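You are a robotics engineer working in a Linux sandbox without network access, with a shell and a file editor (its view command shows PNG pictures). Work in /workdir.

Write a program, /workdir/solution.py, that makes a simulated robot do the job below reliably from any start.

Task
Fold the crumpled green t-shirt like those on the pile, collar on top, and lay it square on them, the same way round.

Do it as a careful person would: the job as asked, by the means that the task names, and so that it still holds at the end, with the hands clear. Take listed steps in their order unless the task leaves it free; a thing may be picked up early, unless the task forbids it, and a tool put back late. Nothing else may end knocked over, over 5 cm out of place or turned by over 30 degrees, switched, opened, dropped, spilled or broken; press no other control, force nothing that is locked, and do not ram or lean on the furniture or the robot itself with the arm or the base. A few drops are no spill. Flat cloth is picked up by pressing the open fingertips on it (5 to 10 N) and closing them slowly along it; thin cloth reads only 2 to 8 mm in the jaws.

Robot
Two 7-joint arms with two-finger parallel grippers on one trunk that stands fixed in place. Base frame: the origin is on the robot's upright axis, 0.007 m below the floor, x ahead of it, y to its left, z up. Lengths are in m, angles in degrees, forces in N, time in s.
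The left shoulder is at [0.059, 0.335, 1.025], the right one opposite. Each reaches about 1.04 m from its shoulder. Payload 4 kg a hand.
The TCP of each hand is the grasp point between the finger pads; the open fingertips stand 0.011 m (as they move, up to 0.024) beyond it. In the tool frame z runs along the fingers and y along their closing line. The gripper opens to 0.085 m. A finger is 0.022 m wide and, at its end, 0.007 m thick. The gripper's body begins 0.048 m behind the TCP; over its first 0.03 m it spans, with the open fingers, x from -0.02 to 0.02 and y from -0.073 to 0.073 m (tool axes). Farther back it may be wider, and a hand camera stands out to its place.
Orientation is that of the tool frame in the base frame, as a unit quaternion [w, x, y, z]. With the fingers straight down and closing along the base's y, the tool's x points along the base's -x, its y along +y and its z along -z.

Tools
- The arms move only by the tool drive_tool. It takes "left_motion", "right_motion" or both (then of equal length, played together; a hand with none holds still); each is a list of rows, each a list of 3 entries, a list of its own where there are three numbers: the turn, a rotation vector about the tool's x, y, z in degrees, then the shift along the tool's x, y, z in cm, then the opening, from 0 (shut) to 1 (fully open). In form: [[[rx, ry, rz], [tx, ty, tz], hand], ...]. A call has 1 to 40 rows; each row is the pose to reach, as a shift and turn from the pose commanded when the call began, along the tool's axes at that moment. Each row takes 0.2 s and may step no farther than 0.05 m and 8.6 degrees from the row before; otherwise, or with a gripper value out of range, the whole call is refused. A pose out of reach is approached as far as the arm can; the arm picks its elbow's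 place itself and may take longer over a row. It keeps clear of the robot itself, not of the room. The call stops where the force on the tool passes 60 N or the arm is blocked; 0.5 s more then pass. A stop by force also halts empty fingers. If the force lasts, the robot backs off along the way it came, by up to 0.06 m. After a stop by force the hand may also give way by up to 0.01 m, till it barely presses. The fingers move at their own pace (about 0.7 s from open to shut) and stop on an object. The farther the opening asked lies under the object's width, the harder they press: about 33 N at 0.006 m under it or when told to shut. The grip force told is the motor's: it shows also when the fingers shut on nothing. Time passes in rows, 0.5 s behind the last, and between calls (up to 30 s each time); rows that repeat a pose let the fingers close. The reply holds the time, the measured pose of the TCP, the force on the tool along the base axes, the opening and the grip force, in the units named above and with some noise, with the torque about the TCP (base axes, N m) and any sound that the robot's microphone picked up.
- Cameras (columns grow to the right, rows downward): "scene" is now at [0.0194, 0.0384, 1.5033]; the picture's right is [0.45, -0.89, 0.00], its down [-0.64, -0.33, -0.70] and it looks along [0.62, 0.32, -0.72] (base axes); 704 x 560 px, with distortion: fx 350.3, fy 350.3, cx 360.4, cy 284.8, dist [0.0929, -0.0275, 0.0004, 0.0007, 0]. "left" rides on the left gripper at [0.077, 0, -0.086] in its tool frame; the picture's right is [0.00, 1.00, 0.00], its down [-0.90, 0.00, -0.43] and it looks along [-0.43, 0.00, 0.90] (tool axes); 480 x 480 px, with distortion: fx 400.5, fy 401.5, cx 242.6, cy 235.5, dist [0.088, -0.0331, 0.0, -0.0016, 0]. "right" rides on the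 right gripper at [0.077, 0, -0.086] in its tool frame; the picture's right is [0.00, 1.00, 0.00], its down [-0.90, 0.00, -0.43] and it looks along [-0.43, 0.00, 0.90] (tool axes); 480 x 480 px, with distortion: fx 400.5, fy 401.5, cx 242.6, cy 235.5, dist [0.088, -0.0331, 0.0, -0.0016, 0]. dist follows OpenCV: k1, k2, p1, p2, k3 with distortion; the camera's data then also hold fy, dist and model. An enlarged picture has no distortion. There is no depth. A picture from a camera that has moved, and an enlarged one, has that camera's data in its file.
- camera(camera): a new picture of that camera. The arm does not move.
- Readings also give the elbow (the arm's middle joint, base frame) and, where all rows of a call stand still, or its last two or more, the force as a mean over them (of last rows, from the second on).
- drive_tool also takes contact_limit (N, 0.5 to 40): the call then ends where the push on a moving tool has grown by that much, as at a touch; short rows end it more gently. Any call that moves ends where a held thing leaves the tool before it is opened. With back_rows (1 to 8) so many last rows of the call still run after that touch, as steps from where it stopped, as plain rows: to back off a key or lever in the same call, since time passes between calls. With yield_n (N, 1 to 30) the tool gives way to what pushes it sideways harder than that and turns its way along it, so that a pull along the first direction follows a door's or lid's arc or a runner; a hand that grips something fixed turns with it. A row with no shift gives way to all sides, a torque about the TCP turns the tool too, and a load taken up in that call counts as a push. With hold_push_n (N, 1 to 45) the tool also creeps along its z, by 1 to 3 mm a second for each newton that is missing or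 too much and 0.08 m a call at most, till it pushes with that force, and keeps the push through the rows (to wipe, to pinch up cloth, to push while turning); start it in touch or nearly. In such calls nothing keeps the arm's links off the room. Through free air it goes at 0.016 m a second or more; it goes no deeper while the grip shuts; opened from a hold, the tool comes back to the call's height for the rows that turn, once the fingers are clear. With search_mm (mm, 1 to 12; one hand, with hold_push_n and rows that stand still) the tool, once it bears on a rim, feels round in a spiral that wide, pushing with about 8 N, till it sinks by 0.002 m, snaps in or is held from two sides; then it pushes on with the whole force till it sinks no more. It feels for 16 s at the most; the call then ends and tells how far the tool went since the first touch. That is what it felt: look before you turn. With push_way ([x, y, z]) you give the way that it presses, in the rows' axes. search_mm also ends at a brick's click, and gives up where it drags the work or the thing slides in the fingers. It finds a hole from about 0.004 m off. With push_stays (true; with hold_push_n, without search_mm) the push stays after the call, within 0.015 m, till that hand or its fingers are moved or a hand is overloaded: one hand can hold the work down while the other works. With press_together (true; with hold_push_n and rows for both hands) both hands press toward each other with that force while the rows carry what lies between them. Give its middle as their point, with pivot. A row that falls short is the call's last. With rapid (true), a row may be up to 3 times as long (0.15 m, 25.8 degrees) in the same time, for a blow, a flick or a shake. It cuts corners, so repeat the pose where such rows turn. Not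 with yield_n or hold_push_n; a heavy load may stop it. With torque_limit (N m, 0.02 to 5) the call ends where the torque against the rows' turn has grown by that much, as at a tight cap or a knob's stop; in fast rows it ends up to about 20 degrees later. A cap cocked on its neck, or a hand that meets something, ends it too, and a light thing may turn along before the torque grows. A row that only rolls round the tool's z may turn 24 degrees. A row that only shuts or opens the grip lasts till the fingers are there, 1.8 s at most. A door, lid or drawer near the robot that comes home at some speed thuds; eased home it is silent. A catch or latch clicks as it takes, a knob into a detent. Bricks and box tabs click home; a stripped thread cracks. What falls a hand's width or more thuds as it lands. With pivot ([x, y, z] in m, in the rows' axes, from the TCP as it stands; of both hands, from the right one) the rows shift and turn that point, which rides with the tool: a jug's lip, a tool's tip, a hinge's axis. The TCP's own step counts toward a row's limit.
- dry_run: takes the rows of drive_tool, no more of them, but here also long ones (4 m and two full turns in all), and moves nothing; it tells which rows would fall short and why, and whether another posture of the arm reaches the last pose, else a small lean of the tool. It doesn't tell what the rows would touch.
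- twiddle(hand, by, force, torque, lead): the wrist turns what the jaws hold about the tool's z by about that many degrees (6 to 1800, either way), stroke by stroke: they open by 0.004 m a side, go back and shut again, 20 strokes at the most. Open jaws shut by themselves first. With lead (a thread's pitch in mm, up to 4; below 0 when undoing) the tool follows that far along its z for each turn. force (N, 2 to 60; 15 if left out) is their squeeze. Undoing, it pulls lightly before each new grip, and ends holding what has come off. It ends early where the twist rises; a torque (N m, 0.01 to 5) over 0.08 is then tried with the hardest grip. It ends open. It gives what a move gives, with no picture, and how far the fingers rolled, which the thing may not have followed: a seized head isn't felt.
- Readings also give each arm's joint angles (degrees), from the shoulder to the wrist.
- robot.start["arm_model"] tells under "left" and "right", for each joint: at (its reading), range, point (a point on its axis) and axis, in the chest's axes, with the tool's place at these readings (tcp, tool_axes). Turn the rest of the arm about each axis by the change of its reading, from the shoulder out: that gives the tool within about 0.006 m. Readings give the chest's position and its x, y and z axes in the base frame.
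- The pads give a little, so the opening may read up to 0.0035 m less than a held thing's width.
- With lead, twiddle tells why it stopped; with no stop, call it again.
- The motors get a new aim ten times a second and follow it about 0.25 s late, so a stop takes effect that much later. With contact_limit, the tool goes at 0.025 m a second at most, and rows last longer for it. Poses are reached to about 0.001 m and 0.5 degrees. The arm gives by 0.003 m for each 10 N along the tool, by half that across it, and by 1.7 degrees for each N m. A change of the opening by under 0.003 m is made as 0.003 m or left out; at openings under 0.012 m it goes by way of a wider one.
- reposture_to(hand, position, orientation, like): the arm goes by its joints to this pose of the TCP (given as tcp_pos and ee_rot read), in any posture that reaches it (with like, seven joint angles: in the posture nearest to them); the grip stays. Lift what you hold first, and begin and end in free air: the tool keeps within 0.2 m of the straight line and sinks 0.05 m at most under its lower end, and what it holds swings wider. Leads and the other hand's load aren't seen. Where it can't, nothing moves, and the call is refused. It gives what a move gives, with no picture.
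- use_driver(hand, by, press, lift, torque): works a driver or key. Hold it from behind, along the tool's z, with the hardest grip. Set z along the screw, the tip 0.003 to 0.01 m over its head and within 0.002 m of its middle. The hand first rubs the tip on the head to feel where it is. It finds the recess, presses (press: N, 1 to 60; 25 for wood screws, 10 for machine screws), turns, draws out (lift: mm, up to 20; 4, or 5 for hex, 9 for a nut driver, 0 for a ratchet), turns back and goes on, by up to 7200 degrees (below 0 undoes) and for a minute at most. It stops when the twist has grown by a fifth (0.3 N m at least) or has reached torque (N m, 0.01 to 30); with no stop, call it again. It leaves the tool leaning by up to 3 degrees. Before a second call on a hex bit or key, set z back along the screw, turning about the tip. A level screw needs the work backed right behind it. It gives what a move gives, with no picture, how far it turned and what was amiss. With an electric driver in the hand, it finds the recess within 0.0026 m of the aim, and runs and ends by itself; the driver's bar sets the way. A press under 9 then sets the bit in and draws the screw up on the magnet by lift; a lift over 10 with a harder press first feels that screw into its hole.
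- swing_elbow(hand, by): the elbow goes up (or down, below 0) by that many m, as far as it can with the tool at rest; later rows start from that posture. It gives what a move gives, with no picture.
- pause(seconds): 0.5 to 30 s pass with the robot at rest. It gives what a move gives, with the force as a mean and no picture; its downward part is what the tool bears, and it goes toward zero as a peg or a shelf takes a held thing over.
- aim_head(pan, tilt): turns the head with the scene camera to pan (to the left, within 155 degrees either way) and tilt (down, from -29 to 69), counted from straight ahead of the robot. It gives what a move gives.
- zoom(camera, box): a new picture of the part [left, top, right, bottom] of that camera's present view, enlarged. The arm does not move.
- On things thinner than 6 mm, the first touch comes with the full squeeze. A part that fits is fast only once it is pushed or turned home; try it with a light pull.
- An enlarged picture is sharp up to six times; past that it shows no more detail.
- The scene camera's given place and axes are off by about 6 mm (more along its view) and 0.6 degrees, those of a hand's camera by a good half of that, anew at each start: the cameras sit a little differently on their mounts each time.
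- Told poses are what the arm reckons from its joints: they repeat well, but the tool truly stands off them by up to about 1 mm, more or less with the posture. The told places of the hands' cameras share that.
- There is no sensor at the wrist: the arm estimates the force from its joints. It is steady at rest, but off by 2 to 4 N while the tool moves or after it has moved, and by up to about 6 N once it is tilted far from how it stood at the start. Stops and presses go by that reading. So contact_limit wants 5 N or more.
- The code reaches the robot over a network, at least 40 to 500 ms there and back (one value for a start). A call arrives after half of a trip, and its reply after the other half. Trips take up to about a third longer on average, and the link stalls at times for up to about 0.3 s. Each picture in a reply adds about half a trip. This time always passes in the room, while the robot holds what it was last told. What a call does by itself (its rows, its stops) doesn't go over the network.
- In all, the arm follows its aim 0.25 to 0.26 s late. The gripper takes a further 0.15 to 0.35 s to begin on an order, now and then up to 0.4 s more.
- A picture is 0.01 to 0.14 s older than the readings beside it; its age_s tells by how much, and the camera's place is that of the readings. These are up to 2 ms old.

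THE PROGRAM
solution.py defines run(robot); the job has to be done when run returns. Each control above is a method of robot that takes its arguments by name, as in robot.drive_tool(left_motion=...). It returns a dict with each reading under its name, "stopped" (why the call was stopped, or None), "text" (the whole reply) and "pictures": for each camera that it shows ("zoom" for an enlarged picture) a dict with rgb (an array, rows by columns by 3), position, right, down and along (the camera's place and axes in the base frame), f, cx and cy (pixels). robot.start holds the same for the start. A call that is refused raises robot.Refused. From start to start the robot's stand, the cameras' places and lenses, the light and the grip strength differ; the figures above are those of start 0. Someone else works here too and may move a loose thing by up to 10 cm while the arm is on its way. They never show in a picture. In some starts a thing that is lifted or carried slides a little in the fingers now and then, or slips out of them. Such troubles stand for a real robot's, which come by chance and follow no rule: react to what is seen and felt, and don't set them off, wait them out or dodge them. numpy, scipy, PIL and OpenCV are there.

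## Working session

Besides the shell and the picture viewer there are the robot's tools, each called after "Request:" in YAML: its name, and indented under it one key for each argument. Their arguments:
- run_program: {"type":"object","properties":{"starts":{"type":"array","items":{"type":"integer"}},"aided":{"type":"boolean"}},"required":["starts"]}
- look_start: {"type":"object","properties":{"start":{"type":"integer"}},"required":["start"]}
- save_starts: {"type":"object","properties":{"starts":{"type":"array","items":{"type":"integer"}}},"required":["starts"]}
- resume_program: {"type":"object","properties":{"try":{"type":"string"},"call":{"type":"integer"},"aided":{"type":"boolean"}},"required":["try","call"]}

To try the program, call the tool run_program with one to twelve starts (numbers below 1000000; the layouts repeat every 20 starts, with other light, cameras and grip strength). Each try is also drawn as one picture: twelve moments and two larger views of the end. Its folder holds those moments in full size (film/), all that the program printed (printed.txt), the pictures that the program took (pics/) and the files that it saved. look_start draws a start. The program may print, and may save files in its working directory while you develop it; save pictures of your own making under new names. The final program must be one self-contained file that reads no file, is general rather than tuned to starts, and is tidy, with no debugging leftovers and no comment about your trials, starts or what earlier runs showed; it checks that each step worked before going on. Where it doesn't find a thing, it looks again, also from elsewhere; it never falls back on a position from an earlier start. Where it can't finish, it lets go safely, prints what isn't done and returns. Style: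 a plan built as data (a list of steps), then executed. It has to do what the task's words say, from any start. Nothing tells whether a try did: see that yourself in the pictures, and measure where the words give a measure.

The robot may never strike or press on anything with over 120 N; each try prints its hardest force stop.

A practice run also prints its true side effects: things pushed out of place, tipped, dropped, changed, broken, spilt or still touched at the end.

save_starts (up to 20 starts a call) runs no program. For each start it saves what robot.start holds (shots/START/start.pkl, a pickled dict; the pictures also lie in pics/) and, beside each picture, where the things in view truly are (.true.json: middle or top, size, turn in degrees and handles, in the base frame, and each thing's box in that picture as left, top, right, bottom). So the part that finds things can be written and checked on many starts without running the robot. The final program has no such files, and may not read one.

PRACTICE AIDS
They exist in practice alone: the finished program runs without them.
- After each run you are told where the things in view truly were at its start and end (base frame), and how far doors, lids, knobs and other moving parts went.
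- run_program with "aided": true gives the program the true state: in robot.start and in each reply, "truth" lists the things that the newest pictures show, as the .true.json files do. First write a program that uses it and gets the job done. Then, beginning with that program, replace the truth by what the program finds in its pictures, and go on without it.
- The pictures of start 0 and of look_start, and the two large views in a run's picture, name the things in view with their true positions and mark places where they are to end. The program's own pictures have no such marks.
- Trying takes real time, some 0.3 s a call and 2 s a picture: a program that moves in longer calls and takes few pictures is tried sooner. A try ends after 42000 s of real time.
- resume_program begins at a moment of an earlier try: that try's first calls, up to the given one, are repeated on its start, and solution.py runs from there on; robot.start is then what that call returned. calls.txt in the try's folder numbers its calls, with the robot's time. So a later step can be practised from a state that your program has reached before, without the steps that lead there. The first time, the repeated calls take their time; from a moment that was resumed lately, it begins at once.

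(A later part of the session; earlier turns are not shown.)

```bash
cd /workdir/dev; cat p5_bench.py
```

```text
# ---------------------------------------------------------------- the workplace and basic skills

USUAL_TABLE_HEIGHT = 0.75
FOLDED_HEIGHT = 0.03
PRINT_SAG = 0.008  # how far the print of the pile's top shirt lies under the height at which that is felt
PILE_RIM = 0.004  # how far the rounded edges of the pile's shirts reach beyond the rectangle fitted to them
PINCH_PUSH, SLIDE_PUSH = 6.5, 15.0
SOME_CLOTH, TWO_LAYERS, FOUR_LAYERS = 0.0016, 0.0024, 0.0046  # the least that a pinch of each reads in the jaws


def tip_shortening(gap):
    """How much less far open fingers reach than shut ones."""
    return 0.0572 * (1 - np.sqrt(1 - (max(gap / 2 - 0.005, 0) / 0.0572) ** 2))


def upright_pose(hand, xy, z, gap):
    return Pose(at(xy, z), float(azimuth(hand, xy)), np.zeros(2), gap)


def easy_pose(hand, xy, z, gap=PINCH_GAP):
    return within_reach(hand, upright_pose(hand, xy, z, gap))


def nearer_hand(*places):
    return min(HANDS, key=lambda hand: max(norm(place - ARM_AXIS[hand]) for place in places))


class Bench:
    """The table with the pile on it, and what the hands can do there."""

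    def __init__(self, robot):
        self.arms = Arms(robot)
        self.fix = np.zeros(6)
        self.z = USUAL_TABLE_HEIGHT
        self.wide = self.table = self.pile = self.top_shirt = self.pile_top = None

    def planner(self, pile=None):
        return Planner(self.table, self.z, pile or self.pile, self.pile_top)

    # -- looking

    def zoom(self, points, margin=6):
        uv = View(self.wide, self.fix).pixels(points)
        size = np.array(self.wide["rgb"].shape[1::-1])
        box = np.r_[np.clip(uv.min(0) - margin, 0, size - 40), np.clip(uv.max(0) + margin, 40, size)]
        return self.arms.call("zoom", camera="scene", box=[int(v) for v in box])["pictures"]["zoom"]

    def pile_shadow(self, view):
        """The part of the table that the pile hides."""
        rim = self.pile._replace(half=self.pile.half + 0.02).corners()
        return hull(np.vstack([rim, view.relevel(rim, self.pile_top, self.z)]))

    def search(self, area):
        """The largest piece of green cloth in an area, apart from the pile; None if there is none."""
        view = View(self.zoom(at(area.corners(), self.z)), self.fix)
        DUMP("look", (view.picture, self.fix, tuple(area), self.z, dict(TRUTH), tuple(self.pile)))  # dbg
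        return find_cloth(view, Grid(area, 0.0015), self.z, self.pile_shadow(view))

    def search_table(self):
        return self.search(self.table._replace(half=self.table.half + 0.03))

    def look(self, around):
        """The shirt, seen closely where it is expected and else on the whole table."""
        spots = self.table.local(around)
        low, high = spots.min(0) - 0.06, spots.max(0) + 0.06
        sight = self.search(Rect(self.table.world((low + high) / 2), self.table.angle, (high - low) / 2))
        if sight is None or sight.mask[2:-2, 2:-2].sum() < sight.mask.sum():
            sight = self.search_table()
        if sight is None:
            raise Setback("the shirt is not to be seen on the table")
        return sight

    def scan_pile(self):
        """Looks at the pile with a hand's camera from three places side by side, as nearly above it as an arm gets."""
        target = at(self.top_shirt.centre, self.pile_top + FOLDED_HEIGHT)
        for lean, hand in product(range(15, 66, 5), HANDS):
            way = toward(azimuth(hand, target))
            pose = Pose(target - 0.42 * finger_axis((lean - 15) * way), float(bearing(way)), lean * way, FULL_GAP)
            pose = shifted(pose, -tool_turn(pose).apply(CAMERA_FROM_TIP))
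            if strain(hand, pose.tip, pose.lean) == 0:
                break
        poses, views = [shifted(pose, at(aside * turned(way, 90.0), 0.0)) for aside in (-0.07, 0.0, 0.07)], []
        self.go({hand: poses[0]})
        for pose in poses:
            self.arms.move({hand: pose}, {"rows": 2})
            views.append(View(self.arms.call("camera", camera=hand)["pictures"][hand]))
        self.park()
        DUMP("scan", ([v.picture for v in views], tuple(self.top_shirt), self.pile_top, dict(TRUTH)))  # dbg
        return Scan(views, self.top_shirt, self.pile_top)

    def find_pile(self, near, load=0.0):
        """Looks where the pile lies; `load` is how much higher it has grown.

        Where loose cloth spoils its silhouette, the print on top tells its place."""
        top = self.pile_top + load
        for reach in (0.26, 0.5):
            grid = Grid(Rect(near, self.table.angle, np.full(2, reach)), 0.0015)
            view = View(self.zoom(at(near + reach * toward(np.arange(0.0, 360, 30)), top)), self.fix)
            image = view.from_above(grid, top)
            found = patches(green_mask(image), 0.02 / grid.cell ** 2)
            if not found:
                continue
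            mask = min(found, key=lambda patch: norm(grid.points()[patch].mean(0) - near))
            loop, lettering = grid.outline(mask, 0.003), find_lettering(grid, image, mask)
            seen, miss = track_stack(view, loop, self.z, top, self.pile or fit_stack(view, loop, self.z, top))
            LOG("pile", seen, lettering, TRUTH.get("pile")); LOG("miss %.4f" % miss)  # dbg
            chest = shows_whole(lettering) and Rect(view.relevel(lettering.frame.centre, top, top - PRINT_SAG),
                                                    lettering.frame.angle, seen.half)
            if miss < 0.008:
                self.pile = self.top_shirt = seen
                if chest:
                    self.top_shirt = chest._replace(angle=(seen.angle + way_round(chest.angle, seen.angle)) / 2)
                return
            if self.pile and chest and norm(chest.centre - near) < 0.05:
                self.pile = self.top_shirt = chest._replace(angle=way_round(chest.angle, self.pile.angle))
                return
        raise Setback("the pile cannot be made out")

    # -- getting to know the place

    def green_things(self):
        """The outlines of the two largest green things in view, the squarer one last."""
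        self.wide = self.arms.call("camera", camera="scene")["pictures"]["scene"]
        grid = Grid(Rect(np.array([0.7, 0.0]), 0.0, np.array([0.6, 1.1])), 0.004)
        image = View(self.wide).from_above(grid, self.z + 0.02)
        masks = patches(ndimage.binary_fill_holes(green_mask(image)), 0.015 / grid.cell ** 2)[:2]
        loops = [grid.outline(mask) for mask in masks]
        return sorted(loops, key=lambda loop: signed_area(loop) / np.prod(bounding_rect(loop).half))

    def survey(self):
        """Finds heap, pile and table, feels their heights and trues the camera on the fingertips."""
        for hand in HANDS:
            self.arms.straighten(hand)
        for pan in (None, 0, 35, -35):
            if pan is not None:
                self.arms.call("aim_head", pan=pan, tilt=45)
            things = self.green_things()
            if len(things) == 2:
                break
        else:
            raise GiveUp("the crumpled shirt and the pile were not both found")
        heap, pile = (loop.mean(0) for loop in things)
        self.table = find_table(View(self.wide), self.z, heap)
        spots = Grid(self.table, 0.02).points().reshape(-1, 2)
        spots = spots[(self.table.depth(spots) > 0.07) & (cKDTree(np.vstack(things)).query(spots)[0] > 0.09)]
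        poses = {}
        for hand in HANDS:
            wish = heap + (0.1 + 0.25 * SIDE[hand] * np.sign((heap - pile)[1])) * unit(heap - pile)
            cost = lean_needed(hand, spots, self.z) + 60 * norm(spots - wish) + 30 * norm(spots)
            poses[hand] = easy_pose(hand, spots[np.argmin(cost)], self.z + 0.04, gap=0.0)
        self.arms.move({hand: shifted(pose, 0.12 * UP) for hand, pose in poses.items()}, poses, speed=FREE, swing=True)
        heights = np.array([self.feel_height(hand) for hand in HANDS])
        self.z = float(heights[heights < heights.min() + 0.004].mean())
        self.true_camera()
        self.table = find_table(View(self.wide, self.fix), self.z, heap)
        self.park()
        self.pile, self.pile_top = None, self.z + 0.04
        self.find_pile(pile)
        pile, hand = self.pile.centre, nearer_hand(self.pile.centre)
        self.go({hand: easy_pose(hand, pile + 0.03 * unit(ARM_AXIS[hand] - pile), self.z + 0.09, gap=0.0)})
        self.pile, self.pile_top = None, self.feel_height(hand)
        self.park()
        if self.pile_top < self.z + 0.01:
            raise Setback("the fingers missed the pile")
        self.find_pile(pile)

    def feel_height(self, hand):
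        arms = self.arms
        if not arms.move({hand: shifted(arms.pose[hand], -0.16 * UP)}, speed=0.025, contact_limit=6):
            raise GiveUp("no surface was felt under the fingers")
        touch = arms.pose[hand]
        arms.move({hand: shifted(touch, 0.02 * UP)}, {"rows": 2})
        return touch.tip[2] - corner_drop(touch)

    def true_camera(self):
        """Corrects the scene camera's told mount by where it sees the shut fingers just over the table."""
        arms = self.arms
        for needed in (2, 2, 1, 1):
            sightings = []
            for hand in HANDS:
                pose = arms.measured(hand, 0.0)
                picture = self.zoom(pose.tip[None], 45)
                pixel = find_fingertip(View(picture), pose.tip, tool_turn(pose))
                if pixel is not None:
                    sightings.append((picture, pose.tip, pixel))
            fix = camera_fix(sightings)
            LOG("sightings", len(sightings), fix)  # dbg
            if fix is not None and len(sightings) >= needed:
                self.fix = fix
                return
            out = {hand: unit(pose.tip[:2]) for hand, pose in arms.pose.items()}
            arms.move({hand: shifted(pose, at(0.02 * out[hand], 0.005), lean=pose.lean + 8 * out[hand])
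                       for hand, pose in arms.pose.items()}, {"rows": 2})
        raise GiveUp("the fingertips could not be seen to true the camera")

    # -- moving

    def raised(self, pose):
        return shifted(pose, max(self.z + 0.125 - pose.tip[2], 0.0) * UP)

    def go(self, poses):
        """Takes empty hands to poses, over everything on the table; one after the other where they would meet."""
        def above(own):
            own = {hand: self.raised(own[hand]) for hand in poses}
            return kept_apart(own) if len(own) == 2 else own

        up, over, down = above(self.arms.pose), above(poses), {**poses, "speed": CARRY}
        ways = [[over]] + [[{hand: over[hand]} for hand in order if hand in over] for order in (HANDS, HANDS[::-1])]
        for way in ways:
            if self.arms.least_clearance(self.arms.rows([up, *way, down], FREE, True)) > 0.008:
                break
        self.arms.move(up, *way, down, speed=FREE, swing=True)

    def park(self, *hands):
        away = {hand: park_pose(hand) for hand in hands or HANDS}
        away = {hand: pose for hand, pose in away.items() if norm(pose.tip - self.arms.pose[hand].tip) > 0.03}
        if away:
            self.go(away)

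    # -- handling cloth

    def pinch(self, poses, inside, thickness=0.003, least=None):
        """Presses the open fingertips on the cloth and shuts them along it.

        A hand that then holds less than its `least` width tries again, nearer to `inside`."""
        arms, least = self.arms, least or dict.fromkeys(HANDS, SOME_CLOTH)
        for attempt in range(3):
            level = {hand: shifted(pose, corner_drop(pose) * UP + tip_shortening(pose.gap) * finger_axis(pose.lean))
                     for hand, pose in poses.items()}
            hover = {hand: shifted(pose, (0.015 + 2 * thickness) * UP) for hand, pose in level.items()}
            if attempt:
                arms.move({hand: arms.pose[hand]._replace(gap=pose.gap) for hand, pose in poses.items()}, hover,
                          speed=GENTLE)
            else:
                self.go(hover)
            arms.locate(*poses)
            touch = {hand: shifted(pose, (thickness - 0.001) * UP) for hand, pose in level.items()}
            arms.move(touch, speed=0.04)
            arms.move({**touch, "rows": 2}, {hand: pose._replace(gap=0.0) for hand, pose in touch.items()},
                      hold_push_n=PINCH_PUSH)
            arms.locate(*poses)
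            if max(arms.width(hand) for hand in poses) > 0.02:
                arms.move({hand: arms.pose[hand]._replace(gap=0.0) for hand in poses})
            steps = {hand: 0.01 if arms.width(hand) < SOME_CLOTH else 0.004 for hand in poses}
            poses = {hand: shifted(pose, at(steps[hand] * unit(inside - pose.tip[:2]), 0.0))
                     for hand, pose in poses.items() if arms.width(hand) < least[hand]}
            if not poses:
                return
            LOG("REPINCH", {hand: arms.width(hand) for hand in poses})  # dbg
        raise Setback("the fingers get too little cloth")

    def let_go(self, *hands, away=np.zeros(2)):
        """Opens the fingers and draws them off the cloth: along `away` if the arms have room for that, else upward."""
        arms = self.arms
        opened = {hand: shifted(arms.pose[hand], 0.001 * UP, gap=0.025) for hand in hands}
        for slide in (away, 0.5 * away, 0.0 * away):
            legs = [{**opened, "rows": 3},
                    {**{hand: shifted(pose, at(0.3 * slide, 0.002)) for hand, pose in opened.items()}, "rows": 2},
                    {hand: shifted(pose, at(slide, 0.03)) for hand, pose in opened.items()}]
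            if arms.least_clearance(arms.rows(legs, GENTLE, False)) > 0.003:
                break
        arms.move(*legs, speed=GENTLE)

    def carry(self, sight, plan, thickness=0.003, least=(SOME_CLOTH, SOME_CLOTH)):
        """Pinches the shirt with both hands, lays it down as planned and takes the hands away."""
        self.pinch({hand: pose for hand, pose in plan.grip.poses.items() if pose.gap > 0}, sight.outline.mean(0),
                   thickness, dict(zip(plan.grip.order, least)))
        self.arms.move(*plan.legs[:7])
        AIR(self)  # dbg
        self.arms.move(*plan.legs[7:])
        onward = turned(np.subtract(*plan.lay.way[[-1, -2], 1, :2]), plan.frame.angle)
        self.let_go(*HANDS, away=0.035 * unit(onward))
        self.park()

    def trail(self, hand, shakes=0):
        """Lifts what one hand holds till it hangs free, shakes it and lays it down along a lane, which it returns."""
        def leg(xy, height, speed=CARRY):
            return {hand: upright_pose(hand, xy, self.z + height, 0.0), "speed": speed}

        now, (_, start, end) = self.arms.pose[hand], self.planner().lane(hand)
        lift = [{hand: shifted(now, 0.04 * UP), "speed": GENTLE}]
        if self.pile.depth(now.tip) > -0.1:
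            lift.append(leg(now.tip, HANGING + 0.03))
        shake = [leg(start, HANGING + 0.08, 0.65), leg(start, HANGING - 0.05, 0.65)] * shakes
        self.arms.move(*lift, leg(start, HANGING, 0.33), *shake[:-1], leg(start, HANGING - 0.02, 0.5), {"rows": 2},
                       leg(end, 0.03))
        return start, end

    def set_aside(self, hand):
        """Lays what one hand holds on the freest part of the table and lets go."""
        self.trail(hand)
        self.let_go(hand)
        self.park()

    def free_hands(self):
        """Puts down whatever the hands still hold and takes them away."""
        arms = self.arms
        holding = [hand for hand in HANDS if arms.pose[hand].gap == 0 and 0.0008 < arms.width(hand) < 0.02]
        for hand in HANDS:
            arms.pose[hand] = arms.measured(hand, 0.0 if hand in holding else max(arms.width(hand), 0.025))
        high = [hand for hand in holding if arms.pose[hand].tip[2] > self.z + 0.07][-1:]
        rest = [hand for hand in HANDS if hand not in high]
        self.let_go(*rest)
        self.park(*rest)
        for hand in high:
            self.set_aside(hand)

    def press_down(self, spots):
        """Presses the shirt on the pile down at some spots."""
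        hand = nearer_hand(*spots)
        poses = [easy_pose(hand, spot, self.pile_top + 0.065, gap=0.0) for spot in spots]
        self.go({hand: poses[0]})
        for pose in poses:
            low = within_reach(hand, shifted(pose, -0.075 * UP))
            self.arms.move({hand: pose}, {hand: shifted(low, 0.035 * UP)}, speed=GENTLE)
            self.arms.move({hand: low}, speed=0.025, contact_limit=7)
            LOG("pressed to %.3f" % (self.arms.pose[hand].tip[2] - self.pile_top))  # dbg
            self.arms.move({hand: pose}, speed=GENTLE)
        self.park()

    # -- shifting the pile

    def slide_pile(self, goal):
        """Draws the pile toward a place and turn with the shut fingers pressed on its top, ahead of its middle."""
        arms, shift = self.arms, goal.centre - self.pile.centre
        spots = [pile.world(0.048 * turned(unit(shift), -goal.angle)) for pile in (self.pile, goal)]
        hand = nearer_hand(*spots)
        start, end = (easy_pose(hand, xy, self.pile_top, gap=0.0) for xy in spots)
        heel = 0.008 * unit(start.lean)
        start, end = (within_reach(hand, shifted(pose, at(heel, corner_drop(pose) + 0.002), heading=start.heading))
                      for pose in (start, end))
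        self.go({hand: shifted(start, 0.02 * UP)})
        arms.locate(hand)
        arms.move({hand: start}, speed=0.04)
        down = tool_turn(start).inv().apply(-UP).tolist()
        arms.move({hand: start, "rows": 6}, hold_push_n=PINCH_PUSH, push_way=down)
        arms.move({hand: start, "rows": 5}, {hand: end}, speed=max(0.05, norm(shift) / 6.5),
                  hold_push_n=SLIDE_PUSH, push_way=down)
        arms.locate(hand)
        arms.move({hand: shifted(arms.pose[hand], 0.03 * UP, gap=0.025)}, speed=GENTLE)
        self.park()
        self.find_pile(goal.centre)

    def pushing_poses(self, contact, normal, height):
        """Poses that touch only the foot of a stack's side, whose inward normal is given, with the height of the touch.

        Where both fingers can touch, they are open; else they are shut."""
        ends = np.array([[x, y, -back] for wide, thick, back in FINGER_BLOCKS
                         for x in (-wide, wide) for y in (-thick, thick)])
        for lean, aside, roll in product(range(20, 57, 6), range(-75, 76, 15), range(0, 360, 30)):
            gap = FULL_GAP if aside == 0 and roll % 180 == 0 else 0.0
            pose = Pose(None, bearing(normal) + aside + roll, lean * turned(normal, aside), gap)
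            turn = tool_turn(pose)
            corners = turn.apply(ends - tip_shortening(gap) * UP)
            first = corners[np.argmax(corners[:, :2] @ normal - 0.01 * corners[:, 2])]
            tip = at(contact - first[:2] * (gap == 0) - (first[:2] @ normal) * normal * (gap > 0),
                     self.z + 0.003 - corners[:, 2].min())
            balls = tip + turn.apply(HAND_BALLS[1:, :3]) - at(contact, self.z + height)
            space = norm(np.maximum(np.column_stack([-balls[:, :2] @ normal, balls[:, 2]]), 0)) - HAND_BALLS[1:, 3]
            if gap > 0 or space.min() > -0.004:
                yield pose._replace(tip=tip), tip[2] + first[2] - self.z

    def push_pile(self, goal, load):
        """Pushes the pile by its lowest shirt toward a place and turn. Shut fingers do so only for a short stroke."""
        pile, planner = self.pile, self.planner()
        shift = goal.centre - pile.centre
        quarter = round(float(wrap(bearing(shift) - goal.angle)) / 90)
        normal = toward(goal.angle + 90 * quarter)
        way = turned(normal, np.clip(wrap(bearing(shift) - bearing(normal)), -15, 15))
        length = shift @ normal / (way @ normal)
        contact = pile.centre - (pile.half[quarter % 2] - 0.004) / (way @ toward(pile.angle + 90 * quarter)) * way
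        steering = at(turned(way, -90.0) * np.clip(0.002 * wrap(goal.angle - pile.angle), -0.03, 0.03), 0.0)
        options = []
        for (pose, touch), hand in product(self.pushing_poses(contact, normal, self.pile_top + load - self.z), HANDS):
            arm = azimuth(hand, contact)
            pose = shifted(pose, steering * (pose.gap == 0), heading=arm + wrap(pose.heading - arm))
            travel = np.linspace(-0.035, length if pose.gap else min(length, 0.07), 50)
            in_reach = strain(hand, pose.tip + at(np.outer(travel, way), 0.0), pose.lean) < 0.002
            stroke = max(travel[in_reach], default=0.0)
            if stroke > 0.008 and planner.can_take(hand, shifted(pose, at(travel[0] * way, 0.0))):
                gain = (min(stroke, 0.09) + 0.01 * (pose.gap > 0)
                        - 5 * abs(touch - 0.011) - 2e-5 * abs(pose.heading - arm))
                options.append((gain, hand, pose, stroke))
        if not options:
            return False
        _, hand, pose, stroke = max(options, key=lambda option: option[0])
        LOG("push", hand, "lean %.0f aside %.0f roll %.0f gap %.2f touch %.4f stroke %.3f of %.3f" % (norm(pose.lean), wrap(bearing(pose.lean) - bearing(normal)), wrap(pose.heading - bearing(pose.lean)), pose.gap, _, stroke, length))  # dbg
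        self.go({hand: shifted(pose, at(-0.035 * way, 0.02))})
        self.arms.locate(hand)
        legs = [{hand: shifted(pose, at(far * way, 0.0))} for far in (-0.035, stroke, stroke - 0.035)]
        self.arms.move(*legs, speed=0.07)
        self.park()
        self.find_pile(pile.centre + stroke * way, load)
        return True
```

```bash
cd /workdir/dev; sed -n 1,300p p6_job.py
```

```text
# ---------------------------------------------------------------- holds and folds

# Places of the pattern by which the shirt is lifted, each with the way out of the cloth there.
SHOULDER_WAY = toward(32.0)
UPPER_SLEEVE = (np.array([-0.093, 0.2]), SHOULDER_WAY)
SHOULDER = (np.array([-0.071, 0.165]), SHOULDER_WAY)
SLEEVE_TIP = (SLEEVE, toward(78.0))
HEM_CORNER = (HEM, toward(135.0))
WAIST, WAIST_GAP = np.array([-0.215, 0.14]), 0.03
CREASE = np.array([[-0.05, 0.095], [-0.21, 0.095]])
# The outline of the shirt with its lower half folded under.
DOUBLED = both_sides(*np.array([[-0.225, 0.16], [-0.204, 0.19], [-0.12, 0.24], [-0.01, 0.16], [0, 0], [-0.225, 0]]))
LUMP, THICKEST = 0.034, 0.045  # heights of the folded shirt from which it is pressed down, and folded anew
# The hands' way till the shirt's far side lies on the pile: distance from the pile's far edge and height over it,
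# and how far the hand at the stiffer waist goes ahead.
FAR_FOLD = ((0.16, 0.34, 0), (0.15, 0.325, 0), (0.085, 0.25, 0), (0.016, 0.24, 0), (-0.07, 0.15, 0.005),
            (-0.06, 0.145, 0.005))

# place: the spot in the pattern's frame. miss: how far the cloth's edge there lies from the pattern's.
Spot = namedtuple("Spot", "xy place miss")
# A line along which the doubled shirt is lifted. along: the two spots' x in the frame of the finished fold.
Crease = namedtuple("Crease", "spots along side")


def hold_spot(sight, frame, hold, flip):
    """Where to pinch the shirt for one of the holds."""
    point, way = (part * flip for part in hold)
    local = SHIRT.near(sight.outline, frame, point)
    if hold[1] is SHOULDER_WAY:
        rim = sight.outline[np.argmin(norm(sight.outline - local.world(point)))]
        stretch = point + np.linspace(-0.03, 0.03, 5)[:, None] * turned(way, 90.0)
        miss = 0.5 * norm(rim - frame.world(point)) + 1.5 * sight.gaps(local.world(stretch)).mean()
    else:
        rim = sight.outline[np.argmin(norm(sight.outline - local.world(point + 0.08 * way)))]
        miss = norm(rim - frame.world(point))
    return Spot(sight.inward(rim, 0.016), point - 0.016 * way, miss)


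def hold_choices(sight, frame):
    """Kinds of two-handed holds with their spots, and what speaks against each besides the misses."""
    flips = (1.0, MIRROR)
    tips, hems = ([hold_spot(sight, frame, hold, flip) for flip in flips] for hold in (SLEEVE_TIP, HEM_CORNER))
    tops = []
    for flip, tip in zip(flips, tips):
        spots = [hold_spot(sight, frame, UPPER_SLEEVE, flip), hold_spot(sight, frame, SHOULDER, flip), tip]
        tops.append(spots[np.argmin([spot.miss + extra for spot, extra in zip(spots, (0.0, 0.006, 0.008))])])
    return [("top", tops, 0.0), ("hem", hems, 0.045)] + [("side", pair, 0.025) for pair in zip(tips, hems)]


def spreading_lays(planner, kind, spots, face_up):
    """Ways to lay the shirt out face up from a hold, so that the hands can then take its waist, or its sleeves."""
    pair = np.array([spot.place for spot in spots]) * (1.0 if face_up else MIRROR)
    along = unit(pair[0] - pair[1])
    trail = turned(along, 90.0) * np.sign(turned(along, 90.0) @ (MIDDLE - pair[0]))
    span = min(norm(pair[0] - pair[1]) - 0.006, norm(spots[0].xy - spots[1].xy) + 0.02 * (kind != "hem"))
    held = pair.mean(0) + np.outer([0.5, -0.5], along * span)
    depth = (SHIRT.loop - held[0]) @ trail
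    cover = hull(SHIRT.loop[(depth > -0.03) & (depth <= depth.max() - 0.03 * (kind == "side"))])
    tilts = ((0.0, 0),) if face_up else ((40.0, 0), (0.0, 20 if kind == "top" else 60))
    waist, sleeves = both_sides(WAIST), both_sides(UPPER_SLEEVE[0])

    def later(frames):
        top = np.minimum(*(planner.grip_costs(frames.each(pair), ANY_WAY) for pair in (sleeves, sleeves[::-1])))
        return planner.grip_costs(frames.each(waist), ROUGHLY) + (kind != "top") * np.clip(top - 90, 0, 120)

    def fits(frame):
        return skew(frame.world(waist)) < 110 and bool(planner.grips(frame.world(waist), ROUGHLY, orders=[HANDS]))

    return [Lay(drape_way(held, trail, depth.max(), drag, 0.011 if face_up else 0.018), cover, DRAPE, tilt,
                lambda frames, cost=cost + more: cost + later(frames), fits)
            for drag, cost in ((0.05, 0), (-0.01, 25)) for tilt, more in tilts]


def diagonal_lays(planner, span):
    """Ways to lay the shirt out from two far corners, so that both sleeves can then be reached."""
    def lay(way):
        sleeves = np.array([[[0.04, 0.2], [0.27, -0.09]], [[0.27, 0.09], [0.04, -0.2]]]) * [way, 1]
        return Lay(drape_way(both_sides(np.array([0.0, span / 2])), np.array([way, 0.0]), 0.28, 0.03),
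                   both_sides(np.array([-0.02 * way, 0.25]), np.array([0.29 * way, 0.12])), DRAPE, 0.0,
                   lambda frames: sum(planner.grip_costs(frames.each(pair), ANY_WAY) for pair in sleeves))

    return [lay(1.0), lay(-1.0)]


def body_lies_flat(sight, frame):
    """Whether the waist can be pinched at both sides with nothing else caught, and the hem tells where it is."""
    def gap(points):
        return [sight.gaps(frame.world(np.array(points) * flip)).mean() for flip in (1.0, MIRROR)]

    sides = gap([[x, 0.154] for x in (-0.235, -0.25, -0.27)])
    hem = gap([[HEM[0], y] for y in (0.03, 0.07, 0.11)])
    top = sight.covers(frame.world(both_sides(np.array([-0.118, 0.13]), np.array([-0.118, 0.05]))))
    LOG("flat?", np.array(sides), np.array(hem), top)  # dbg
    return max(sides) < 0.016 and min(hem) < 0.012 and max(hem) < 0.035 and bool(top.all())


def edge_from(loop, start, way):
    """The point at which a line from `start` leaves a loop; the start itself if it never meets it."""
    own = loop - start
    ahead = own[np.abs(own @ turned(way, 90.0)) < 0.01] @ way
    return start + np.multiply(way, np.median(ahead[ahead > ahead.max() - 0.03]) if len(ahead) else 0.0)


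def onto_cloth(pose, inside):
    """Where a pinch at an edge aims if its fingers lean, and so touch with their heels, or shut across the edge."""
    inward = unit(inside - pose.tip[:2])
    across = abs(toward(pose.heading + 90.0) @ inward)
    return pose.tip[:2] + 0.008 * (across * inward + pose.lean / max(norm(pose.lean), 20.0))


def find_creases(sight, laid):
    """The lines by which the doubled shirt can be lifted with all its layers; `laid` is where it was meant to lie."""
    lettering = sight.lettering()
    if not shows_whole(lettering):
        raise Setback("the chest does not lie smooth on top")
    chest = sight.view.relevel(lettering.frame.centre, sight.z + CLOTH, sight.z + 3 * CLOTH)
    frame = Rect(chest, way_round(lettering.frame.angle, laid.angle), None)
    across = np.linspace(-0.1, 0.1, 9)
    thick, thin = sight.plumb_outline(0.008), sight.plumb_outline(0.004)
    slope = np.polyfit(across, [edge_from(frame.local(thick), [0, y], [-1, 0])[0] for y in across], 1)[0]
    frame = frame._replace(angle=frame.angle - np.degrees(slope))
    frame = frame._replace(centre=frame.world(-CHEST))
    thick, thin = frame.local(thick), frame.local(thin)
    fold = np.array([edge_from(thick, [-0.1, y], [-1, 0])[0] for y in across])
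    top = thin[np.abs(thin[:, 1]) < 0.1, 0].max()
    hem = {side: edge_from(thin, [-0.1, 0.125 * side], [1, 0])[0] for side in (1, -1)}
    LOG("half: slope %.1f top %.3f" % (np.degrees(slope), top), "fold", fold, "hem", hem, "width", thin[:, 1].min(), thin[:, 1].max(), "laid", laid.local(frame.centre), wrap(frame.angle - laid.angle), OWN(frame))  # dbg
    SHOW("half", sight, frame)  # dbg
    if abs(np.degrees(slope)) > 11 or np.ptp(fold) > 0.022 or top > 0.016 or not 0.2 < top - fold.mean() < 0.24:
        raise Setback("the fold across the waist is not straight or not in the middle")
    if thin[:, 1].min() > -0.17 or thin[:, 1].max() < 0.17 or min(hem.values()) < -0.058:
        raise Setback("a sleeve or the hem lies folded in")
    creases, middle = [], (top + fold.mean()) / 2 - 0.001
    for side in (1, -1):
        if hem[side] > -0.04:
            y = CREASE[0, 1] * side
            spots = np.array([[min(CREASE[0, 0], hem[side] - 0.028), y],
                              edge_from(thick, [-0.1, y], [-1, 0]) + [0.013, 0]])
            creases.append(Crease(frame.world(spots), spots[:, 0] - middle, side))
    if not creases:
        raise Setback("the hem does not reach up to the shoulders")
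    return creases


class LastFold:
    """Plans the fold onto the pile. The pile is slid to a station for it, where both hands can work over it."""

    def __init__(self, bench, home):
        self.planner, self.home, self.height = bench.planner, home, bench.pile_top - bench.z
        side = np.sign(home.local(bench.table.centre)[1])
        self.stations = []
        for far in np.arange(0.0, 0.46, 0.05):
            options = [home._replace(centre=home.world([slant * far, side * far]))
                       for slant in np.linspace(-0.16, 0.16, 9)]
            self.stations.append(min(options, key=lambda pile: norm(pile.centre)
                                     + 3 * max(0.035 - bench.table.depth(pile.corners()).min(), 0)))

    def lay(self, along, side):
        """Lays the hanging shirt down in three: the far sleeve first, back to the far crease, and over again."""
        near, far = self.home.half[1] - 0.014, -self.home.half[1]
        stages = [(far + y, z, lead) for y, z, lead in FAR_FOLD] + [(near - 0.02, 0.025, 0), (near, 0.012, 0)]
        way = [[[along[0] + 0.001, y * side, self.height + z], [along[1] - 0.001, (y - lead) * side, self.height + z]]
               for y, z, lead in stages]
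        return Lay(np.array(way), None, 0.07, 25.0)

    def room(self, station, cloth):
        """How far points of the shirt keep from the pile on its way to a station."""
        passage = Rect((self.home.centre + station.centre) / 2, self.home.angle,
                       self.home.half + np.abs(self.home.local(station.centre)) / 2)
        return -passage.depth(cloth).max(-1) - 0.025

    def twist(self, legs, side, pile):
        """By how much the fingers have to lean otherwise than is best for the cloth."""
        return sum(norm(legs[-1][hand].lean - turned([0.0, -25.0 * side], pile.angle)) + norm(legs[-4][hand].lean) / 2
                   for hand in HANDS) + 60 * norm(pile.centre - self.home.centre)

    @cached_property
    def twists(self):
        """The twist at each station, for each crease and each way of sharing it between the hands."""
        def twist(side, order, pile):
            headings = [way_round(pile.angle, azimuth(hand, pile.centre)) for hand in order]
            legs = self.planner(pile).lay_legs(order, headings, self.lay(CREASE[:, 0] - CHEST[0], side), pile)
            return self.twist(legs, side, pile) if legs else OUT_OF_REACH

        return {(side, order): np.array([twist(side, order, pile) for pile in self.stations])
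                for side, order in product((1, -1), (HANDS, HANDS[::-1]))}

    def costs(self, frames):
        """Roughly how awkward the fold is if the doubled shirt lies in each of many frames."""
        room = np.stack([self.room(station, frames.each(DOUBLED)) for station in self.stations], -1)
        cramped = 8000 * np.maximum(0.02 - room, 0)
        return 0.1 * np.abs(wrap(frames.angle - self.home.angle)) + np.min(
            [(cramped + twists).min(-1)
             + self.planner().grip_costs(frames.each(CREASE[::int(SIDE[order[0]])] * [1, side]), SQUARELY) / 2
             for (side, order), twists in self.twists.items()], 0)

    def fits(self, frame):
        creases = [Crease(frame.world(CREASE * [1, side]), CREASE[:, 0] - CHEST[0], side) for side in (1, -1)]
        return self.best_station(creases, frame.world(DOUBLED), 1) is not None

    def best_station(self, creases, cloth, choices=3):
        free = [station for station in self.stations if self.room(station, cloth) > 0][-choices:]
        options = [self.carry(creases, station) for station in free]
        _, plan = min(options, key=lambda option: option[0], default=(0, None))
        return plan and plan.frame

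    def carry(self, creases, pile):
        """The cost and the carry that fold the shirt onto a pile best; the carry is None if the arms can't."""
        planner, options = self.planner(pile), [(np.inf, None)]
        for crease in creases:
            lay = self.lay(crease.along, crease.side)
            rise = at(0.08 * turned(unit(crease.spots[0] - crease.spots[1]), -90.0 * crease.side), 0.37)
            for grip in planner.grips(crease.spots, SQUARELY):
                legs = planner.legs(grip, rise, lay, pile)
                if legs:
                    options.append((self.twist(legs, crease.side, pile) + grip.cost / 2, Carry(grip, legs, pile, lay)))
        if len(options) > 1: LASTFOLD(*min(options, key=lambda option: option[0])[::-1])  # dbg
        return min(options, key=lambda option: option[0])


# ---------------------------------------------------------------- the job

class Job:
    """The steps of the job. Each one checks its own result and raises Setback if it is not good."""

    def __init__(self, robot):
        self.bench = Bench(robot)
        self.sight = None  # the newest look at the shirt
        self.frame = None  # where its pattern is thought to lie
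        self.face_up = False
        self.holds = []  # the kinds of hold tried since it was last shaken out
        self.on_pile = False
        self.home = None  # where the pile belongs
        self.pile_disturbed = False
        self.bare = self.loaded = None  # scans of the pile without the shirt and with it
        self.inspections = 0

    def survey(self):
        self.bench.survey()
        self.home = self.bench.pile
        DUMP("bench", dict(z=self.bench.z, pile_top=self.bench.pile_top, pile=tuple(self.home), table=tuple(self.bench.table), fix=self.bench.fix))  # dbg

    # -- making room

    def check_pile(self):
        """Looks at the pile. If the robot has not disturbed it, it belongs where it is now."""
        bench = self.bench
        bench.find_pile(bench.pile.centre, FOLDED_HEIGHT * self.on_pile)
        if not self.pile_disturbed and norm(bench.pile.centre - self.home.centre) > 0.025:
            self.home = bench.pile

    def clear_pile(self):
        """Takes the shirt off the pile if it lies on it or against it, and sees that the pile is in its place."""
        bench = self.bench
        with suppress(Setback):
            bench.find_pile(bench.pile.centre, FOLDED_HEIGHT * self.on_pile)
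        sight = None if self.on_pile else bench.search_table()
        if sight is None and not self.on_pile and np.percentile(bench.scan_pile().heights, 75) < bench.pile_top:
            raise Setback("the shirt is neither on the table nor on the pile")
        if sight is None or sight.gaps(resample(bench.pile_shadow(sight.view), 0.005)).min() < 0.004:
            if sight is None:
                spot, z, thickness = bench.pile.world([0.07, 0.04]), bench.pile_top, 0.02
            else:
                spot = sight.inward(sight.outline[np.argmax(bench.planner().room(sight.outline))], 0.02)
                z, thickness = bench.z, 0.005
            hand = max(HANDS, key=lambda hand: norm(bench.planner().lane(hand).end - bench.pile.centre)
                       - (lean_needed(hand, spot, z) > STEEPEST))
            self.pile_disturbed, self.on_pile, self.frame, self.face_up = True, False, None, False
            bench.pinch({hand: easy_pose(hand, spot, z)}, bench.pile.centre, thickness)
            bench.set_aside(hand)
        self.check_pile()
        self.push_home()

    def pile_within(self, distance):
        pile = self.bench.pile
        return norm(pile.centre - self.home.centre) < distance and abs(wrap(pile.angle - self.home.angle)) < 20

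    def push_home(self):
        for _ in range(10 * self.pile_disturbed):
            if self.pile_within(0.018) or not self.bench.push_pile(self.home, FOLDED_HEIGHT * self.on_pile):
                break

    def return_pile(self):
        self.check_pile()
        self.push_home()
        if not self.pile_within(0.04):
            raise GiveUp("the pile does not go back to its place")

    # -- spreading

    def spread(self):
        """Lifts and lays the shirt by better and better holds till its body lies flat, face up."""
        self.sight, holds = self.bench.look(self.bench.table.corners()), self.holds
        for turn in range(10):
            CAP(self)  # dbg
            if turn:
                with suppress(Setback):
                    self.check_pile()
            sight = self.sight
            match = SHIRT.find(sight.outline, self.frame)
```

```bash
cd /workdir/dev; sed -n 300,560p p6_job.py
```

```text
            match = SHIRT.find(sight.outline, self.frame)
            self.judge_face(match.frame)
            self.frame = SHIRT.near(sight.outline, match.frame, np.array([-0.35, 0.0]), 0.13)
            LOG("match %.2f up %d cover %.2f" % (match.score, self.face_up, signed_area(sight.outline) / signed_area(PATTERN)))  # dbg
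            known = match.score > 0.45 and signed_area(sight.outline) > 0.45 * signed_area(PATTERN)
            if turn and self.face_up and body_lies_flat(sight, self.frame):
                # Front and back lie evenly on each other only when it was last hung from the shoulders.
                if holds[-1:] == ["top"] or holds.count("top") > 1 or not self.lay_out(match.frame, ["top"]):
                    holds.clear()
                    return
            elif not (known and len(holds) < 4 and self.lay_out(match.frame)):
                holds.clear()
                self.open_up(*(self.known_corner(match.frame) if known else self.any_corner()))
        raise Setback("the shirt does not come to lie flat")

    def judge_face(self, frame):
        """The print shows on the front. Where the top is flopped over, what was thought before still holds."""
        lettering = self.sight.lettering()
        if lettering.area > 9e-4 or (lettering.area > 4e-4 and self.sight.gaps(lettering.frame.centre) > 0.03):
            self.face_up = True
        elif self.sight.covers(frame.world(both_sides(NECK - [0.03, 0.0]))).all():
            self.face_up = False

    def can_pinch(self, hand, xy):
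        bench = self.bench
        return (lean_needed(hand, xy, bench.z, most=STEEPEST) < OUT_OF_REACH) & (bench.planner().room(xy) > 0.005)

    def trailing_hands(self):
        """The hands that have a good lane on this table, the right one first."""
        costs = {hand: self.bench.planner().lane(hand).cost for hand in HANDS[::-1]}
        return [hand for hand, cost in costs.items() if cost < min(costs.values()) + 50]

    def any_corner(self):
        """A spot at a point that stands out from the heap, and the hand that takes it."""
        sight, hands = self.sight, self.trailing_hands()
        facing = np.sum(normals(sight.outline, 8) * unit(sight.view.eye[:2] - sight.outline), -1)
        able = np.array([self.can_pinch(hand, sight.outline) for hand in hands])
        best = np.argmax(sight.bulges() + 0.02 * np.minimum(facing, 0) + able.any(0))
        return sight.inward(sight.outline[best], 0.015), hands[np.argmax(able[:, best])]

    def known_corner(self, frame):
        """The same for the clearest corner of the pattern, and whether it is on that hand's own side (1 or -1).

        With each hand on its own side, the shirt comes to lie the same way round as the pile."""
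        options = []
        for hold, side, hand in product((SLEEVE_TIP, HEM_CORNER), (1, -1), self.trailing_hands()):
            spot = hold_spot(self.sight, frame, hold, np.array([1, side]))
            own_side = side * SIDE[hand] * (1 if self.face_up else -1)
            if spot.miss < 0.04 and self.can_pinch(hand, spot.xy):
                options.append((spot.miss - 0.02 * own_side, spot.xy, hand, own_side))
        return min(options, key=lambda option: option[0])[1:] if options else self.any_corner()

    def open_up(self, spot, hand, own_side=0):
        """Takes the shirt by its farthest point again and again till two far corners are held, and lays it out."""
        bench, sight, arms, before = self.bench, self.sight, self.bench.arms, None
        SHOW("heap", sight, spots=[spot])  # dbg
        for long_enough in np.arange(0.45, 0.395, -0.01):
            away = before and 0.035 * unit(arms.pose[before].tip[:2] - spot)
            if before == hand:
                bench.let_go(before, away=away)
            bench.pinch({hand: easy_pose(hand, spot, bench.z)}, sight.outline.mean(0))
            if before == OTHER[hand]:
                bench.let_go(before, away=away)
                bench.park(before)
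            lane = bench.trail(hand, shakes=3)
            sight = bench.look(np.vstack([end + 0.1 * toward(np.arange(0.0, 360, 45)) for end in lane]))
            lengths = norm(sight.plumb_outline(0.005) - arms.pose[hand].tip[:2])
            handy = self.can_pinch(OTHER[hand], sight.outline)
            foot = np.argmax(lengths + 2 * sight.bulges() + 0.1 * handy - (lengths < lengths.max() - 0.04))
            spot = sight.inward(sight.plumb_outline(0.005)[foot], 0.015)
            SHOW("rope", sight, spots=[spot], text="%.3f" % lengths.max())  # dbg
            if arms.width(hand) < 0.0008 or lengths.max() > 0.53:
                raise Setback("the shirt has slipped out of the fingers")
            if own_side >= 0 and handy[foot] and lengths.max() > long_enough - 0.02 * own_side:
                break
            before = hand
            if own_side >= 0 and handy[foot] and OTHER[hand] in self.trailing_hands():
                hand = OTHER[hand]
            else:
                own_side = -own_side
        else:
            raise Setback("the shirt does not shake out to its full length")
        grip = Grip(0.0, HANDS, {hand: arms.pose[hand], OTHER[hand]: easy_pose(OTHER[hand], spot, bench.z)})
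        planner = bench.planner()
        lays = diagonal_lays(planner, norm(at(spot, bench.z) - arms.pose[hand].tip) + 0.004)
        self.carry(sight, planner.carry([grip], 0.15 * UP, lays))
        self.frame, self.face_up = None, False

    def lay_out(self, frame, kinds=("top", "side", "hem")):
        """Lays the shirt out anew by the hold that lies most open; tells whether there was one."""
        sight, planner = self.sight, self.bench.planner()
        choices = [(sum(spot.miss for spot in spots) + extra + 0.025 * self.holds.count(kind), kind, spots)
                   for kind, spots, extra in hold_choices(sight, frame) if kind in kinds]
        LOG("holds", [(c[1], round(c[0], 3), np.round([s.miss for s in c[2]], 3), np.round([s.place[1] for s in c[2]], 2)) for c in choices])  # dbg
        for cost, kind, spots in sorted(choices, key=lambda choice: choice[0]):
            if cost > 0.2:
                break
            pair = np.array([spot.xy for spot in spots])
            rise = at(0.5 * (sight.outline.mean(0) - pair.mean(0)), 0.25)
            LOG("hold", kind); SHOW("open", sight, frame, spots=pair, text="%s up %d" % (kind, self.face_up))  # dbg
            lays = spreading_lays(planner, kind, spots, self.face_up)
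            plan = planner.carry(planner.grips(pair, ANY_WAY, 0.03), rise, lays)
            if plan:
                self.holds.append(kind)
                self.carry(sight, plan)
                self.face_up = True
                return True
        return False

    def carry(self, sight, plan, *pinch):
        """Runs a carry over the table and looks at the result."""
        if plan is None:
            raise Setback("the hands cannot carry the shirt on from where it lies")
        self.bench.carry(sight, plan, *pinch)
        self.sight, self.frame = self.bench.look(plan.frame.world(plan.lay.cover)), plan.frame

    # -- folding

    def fold_in_half(self):
        """Lifts the shirt by both sides of its waist and lays it down doubled, with the chest on top."""
        sight, planner, last = self.sight, self.bench.planner(), LastFold(self.bench, self.home)
        spots = np.zeros((2, 2))
        for k, side in enumerate((1, -1)):
            local = SHIRT.near(sight.outline, self.frame, np.array([-0.3, 0.15 * side]), 0.14)
            rim = edge_from(local.local(sight.outline), [-0.245, 0.0], [0, side])
            spots[k] = local.world([WAIST[0], rim[1] - 0.014 * side])
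        for grip in planner.grips(spots, ROUGHLY, WAIST_GAP)[:1]:
            spots = np.array([onto_cloth(grip.poses[hand], spots.mean(0)) for hand in grip.order])
        SHOW("flat", sight, self.frame, spots=spots)  # dbg
        held = both_sides(np.array([WAIST[0] + WAIST_GAP / 2, min(norm(spots[0] - spots[1]) / 2 + 0.004, 0.143)]))
        lays = [Lay(drape_way(held, np.array([1.0, 0.0]), -held[0, 0] + 0.005, 0.03), DOUBLED * [1.0, 0.88], 0.12, tilt,
                    lambda frames, cost=cost: cost + last.costs(frames), last.fits)
                for tilt, cost in ((25.0, 0), (0.0, 60))]
        grips, rise = planner.grips(spots, ROUGHLY, WAIST_GAP), at(-0.1 * toward(self.frame.angle), 0.24)
        self.carry(sight, planner.carry(grips, rise, lays), 0.004, (TWO_LAYERS, TWO_LAYERS))
        find_creases(self.sight, self.frame)

    def fetch_pile(self):
        bench = self.bench
        self.check_pile()
        station = LastFold(bench, self.home).best_station(find_creases(self.sight, self.frame), self.sight.outline)
        if station is None:
            raise Setback("the hands cannot take the shirt to the pile from where it lies")
        for allowed in (0.025, 0.035, 0.045, 0.06):
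            if norm(bench.pile.centre - station.centre) < allowed:
                return
            self.pile_disturbed = True
            bench.slide_pile(station)
        raise Setback("the pile does not follow the fingers")

    def measure_pile(self):
        """Scans the bare pile, so that the shirt can later be compared with it through the same camera."""
        self.bare = self.bench.scan_pile()
        if norm(self.bare.chest(-PRINT_SAG).centre - self.bench.top_shirt.centre) > 0.025:
            raise Setback("the pile is not where it was")

    def fold_onto_pile(self):
        """Lifts the doubled shirt along one crease, so that this side falls under, and folds it onto the pile."""
        bench = self.bench
        sight = bench.look(self.sight.outline)
        _, plan = LastFold(bench, self.home).carry(find_creases(sight, self.frame), bench.top_shirt)
        if plan is None:
            raise Setback("the hands cannot take the shirt to the pile from where it lies")
        SHOW("crease", sight, spots=[pose.tip for pose in plan.grip.poses.values()])  # dbg
        bench.carry(sight, plan, 0.006, (FOUR_LAYERS, TWO_LAYERS))
        self.on_pile = True

    def thickness(self):
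        """A map of how high the shirt stands on the pile."""
        return self.loaded.heights - np.median(self.bare.heights) - PRINT_SAG

    def smooth(self):
        """Presses down the highest lumps of the folded shirt."""
        self.loaded = self.bench.scan_pile()
        thickness, places, lumps = self.thickness(), self.loaded.inner.points(), []
        FINAL(self, "laid")  # dbg
        while thickness.max() > LUMP and len(lumps) < 3:
            lumps.append(places.reshape(-1, 2)[np.argmax(cv2.GaussianBlur(thickness, (0, 0), 4))])
            thickness[norm(places - lumps[-1]) < 0.025] = LUMP - 0.004
        if lumps:
            self.bench.press_down(lumps)
            self.loaded = self.bench.scan_pile()

    def inspect(self):
        """Measures the folded shirt against the pile. At first, a fold that only just passes is done again too."""
        thickness = self.thickness()
        pile = self.bench.top_shirt._replace(centre=self.bare.chest(-PRINT_SAG).centre)
        height = np.median(thickness)
        chest, collar = self.loaded.chest(height), self.loaded.collar(height)
        (_, bare), (edges, tips) = self.bare.extent(pile), self.loaded.extent(pile)
        overhang = (tips - np.tile(pile.half + PILE_RIM, 2)) * (tips > bare + 0.005)
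        limits = [
            ("something sticks out from the folded shirt", tips - edges, 0.015),
            ("the shirt hangs over the pile's edge", overhang, 0.015),
            ("the shirt is larger than those on the pile", overhang[:2] + overhang[2:], 0.02),
            ("the shirt lies off the pile's middle", np.abs(pile.local(chest.centre)), 0.025),
            ("the shirt lies askew on the pile", abs(wrap(chest.angle - pile.angle, 180.0)), 11.0),
            ("the collar is not in the middle", abs(pile.local(collar)[1] - (edges[1] - edges[3]) / 2), 0.025),
            ("the shirt does not lie flat on the pile", thickness, THICKEST),
            ("the shirt's top is wrinkled or has a corner turned over", self.loaded.shadows(height, collar), 2.2e-4),
        ]
        FINAL(self, "final"); LOG("inspect", tips - np.tile(pile.half, 2), bare - np.tile(pile.half, 2), pile.local(chest.centre), round(wrap(chest.angle - pile.angle, 180.0), 1), "thick %.3f" % thickness.max(), "shares", [round(float(np.max(v) / l), 2) for _, v, l in limits])  # dbg
        self.inspections += 1
        for fault, measured, limit in limits:
            if np.max(measured) > limit * (0.9 if self.inspections <= 2 else 1.0):
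                raise Setback(fault)

    def wind_up(self):
        """Leaves the place safe and in order when the job cannot be finished."""
        self.bench.free_hands()
        if self.pile_disturbed:
            self.return_pile()


# again: the step from which the work is taken up after a setback. until: the robot's time after which it no longer is.
Step = namedtuple("Step", "goal action again until", defaults=(2200.0,))
PLAN = [
    Step("find the shirt and the pile", Job.survey, Job.survey),
    Step("have the shirt lie clear of the pile", Job.clear_pile, Job.clear_pile),
    Step("spread the shirt face up", Job.spread, Job.clear_pile),
    Step("fold its lower half under", Job.fold_in_half, Job.clear_pile),
    Step("slide the pile to where both hands reach", Job.fetch_pile, Job.clear_pile),
    Step("measure the pile from above", Job.measure_pile, Job.fetch_pile),
    Step("fold the sides under and lay it on the pile", Job.fold_onto_pile, Job.clear_pile),
    Step("smooth it down", Job.smooth, Job.clear_pile, until=1600.0),
    Step("have it lie neat and square on the pile", Job.inspect, Job.clear_pile, until=1600.0),
    Step("push the pile back to its place", Job.return_pile, Job.return_pile, until=np.inf),
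]
MOST_SETBACKS = 16


def run(robot):
    # A picture in which nothing can be measured raises a ValueError or an IndexError.
    troubles = (Setback, robot.Refused, ValueError, IndexError)
    job, done, setbacks = Job(robot), 0, 0
    try:
        while done < len(PLAN):
            step = PLAN[done]
            try:
                LOG("STEP", step.goal, job.bench.arms.state["clock"])  # dbg
                step.action(job)
                done += 1
            except troubles as trouble:
                setbacks += 1
                LOG("SETBACK", trouble)  # dbg
                if setbacks > MOST_SETBACKS or job.bench.arms.state["clock"] > step.until:
                    raise GiveUp(str(trouble)) from trouble
                print(f"Trying again, since {trouble}.")
                with suppress(*troubles):
                    job.bench.free_hands()
                done = [other.action for other in PLAN].index(step.again)
    except GiveUp as reason:
        with suppress(GiveUp, *troubles):
            job.wind_up()
        print(f"Stopped, since {reason}. Not done: " + "; ".join(step.goal for step in PLAN[done:]) + ".")
    else:
        print("The shirt lies folded on the pile.")
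```

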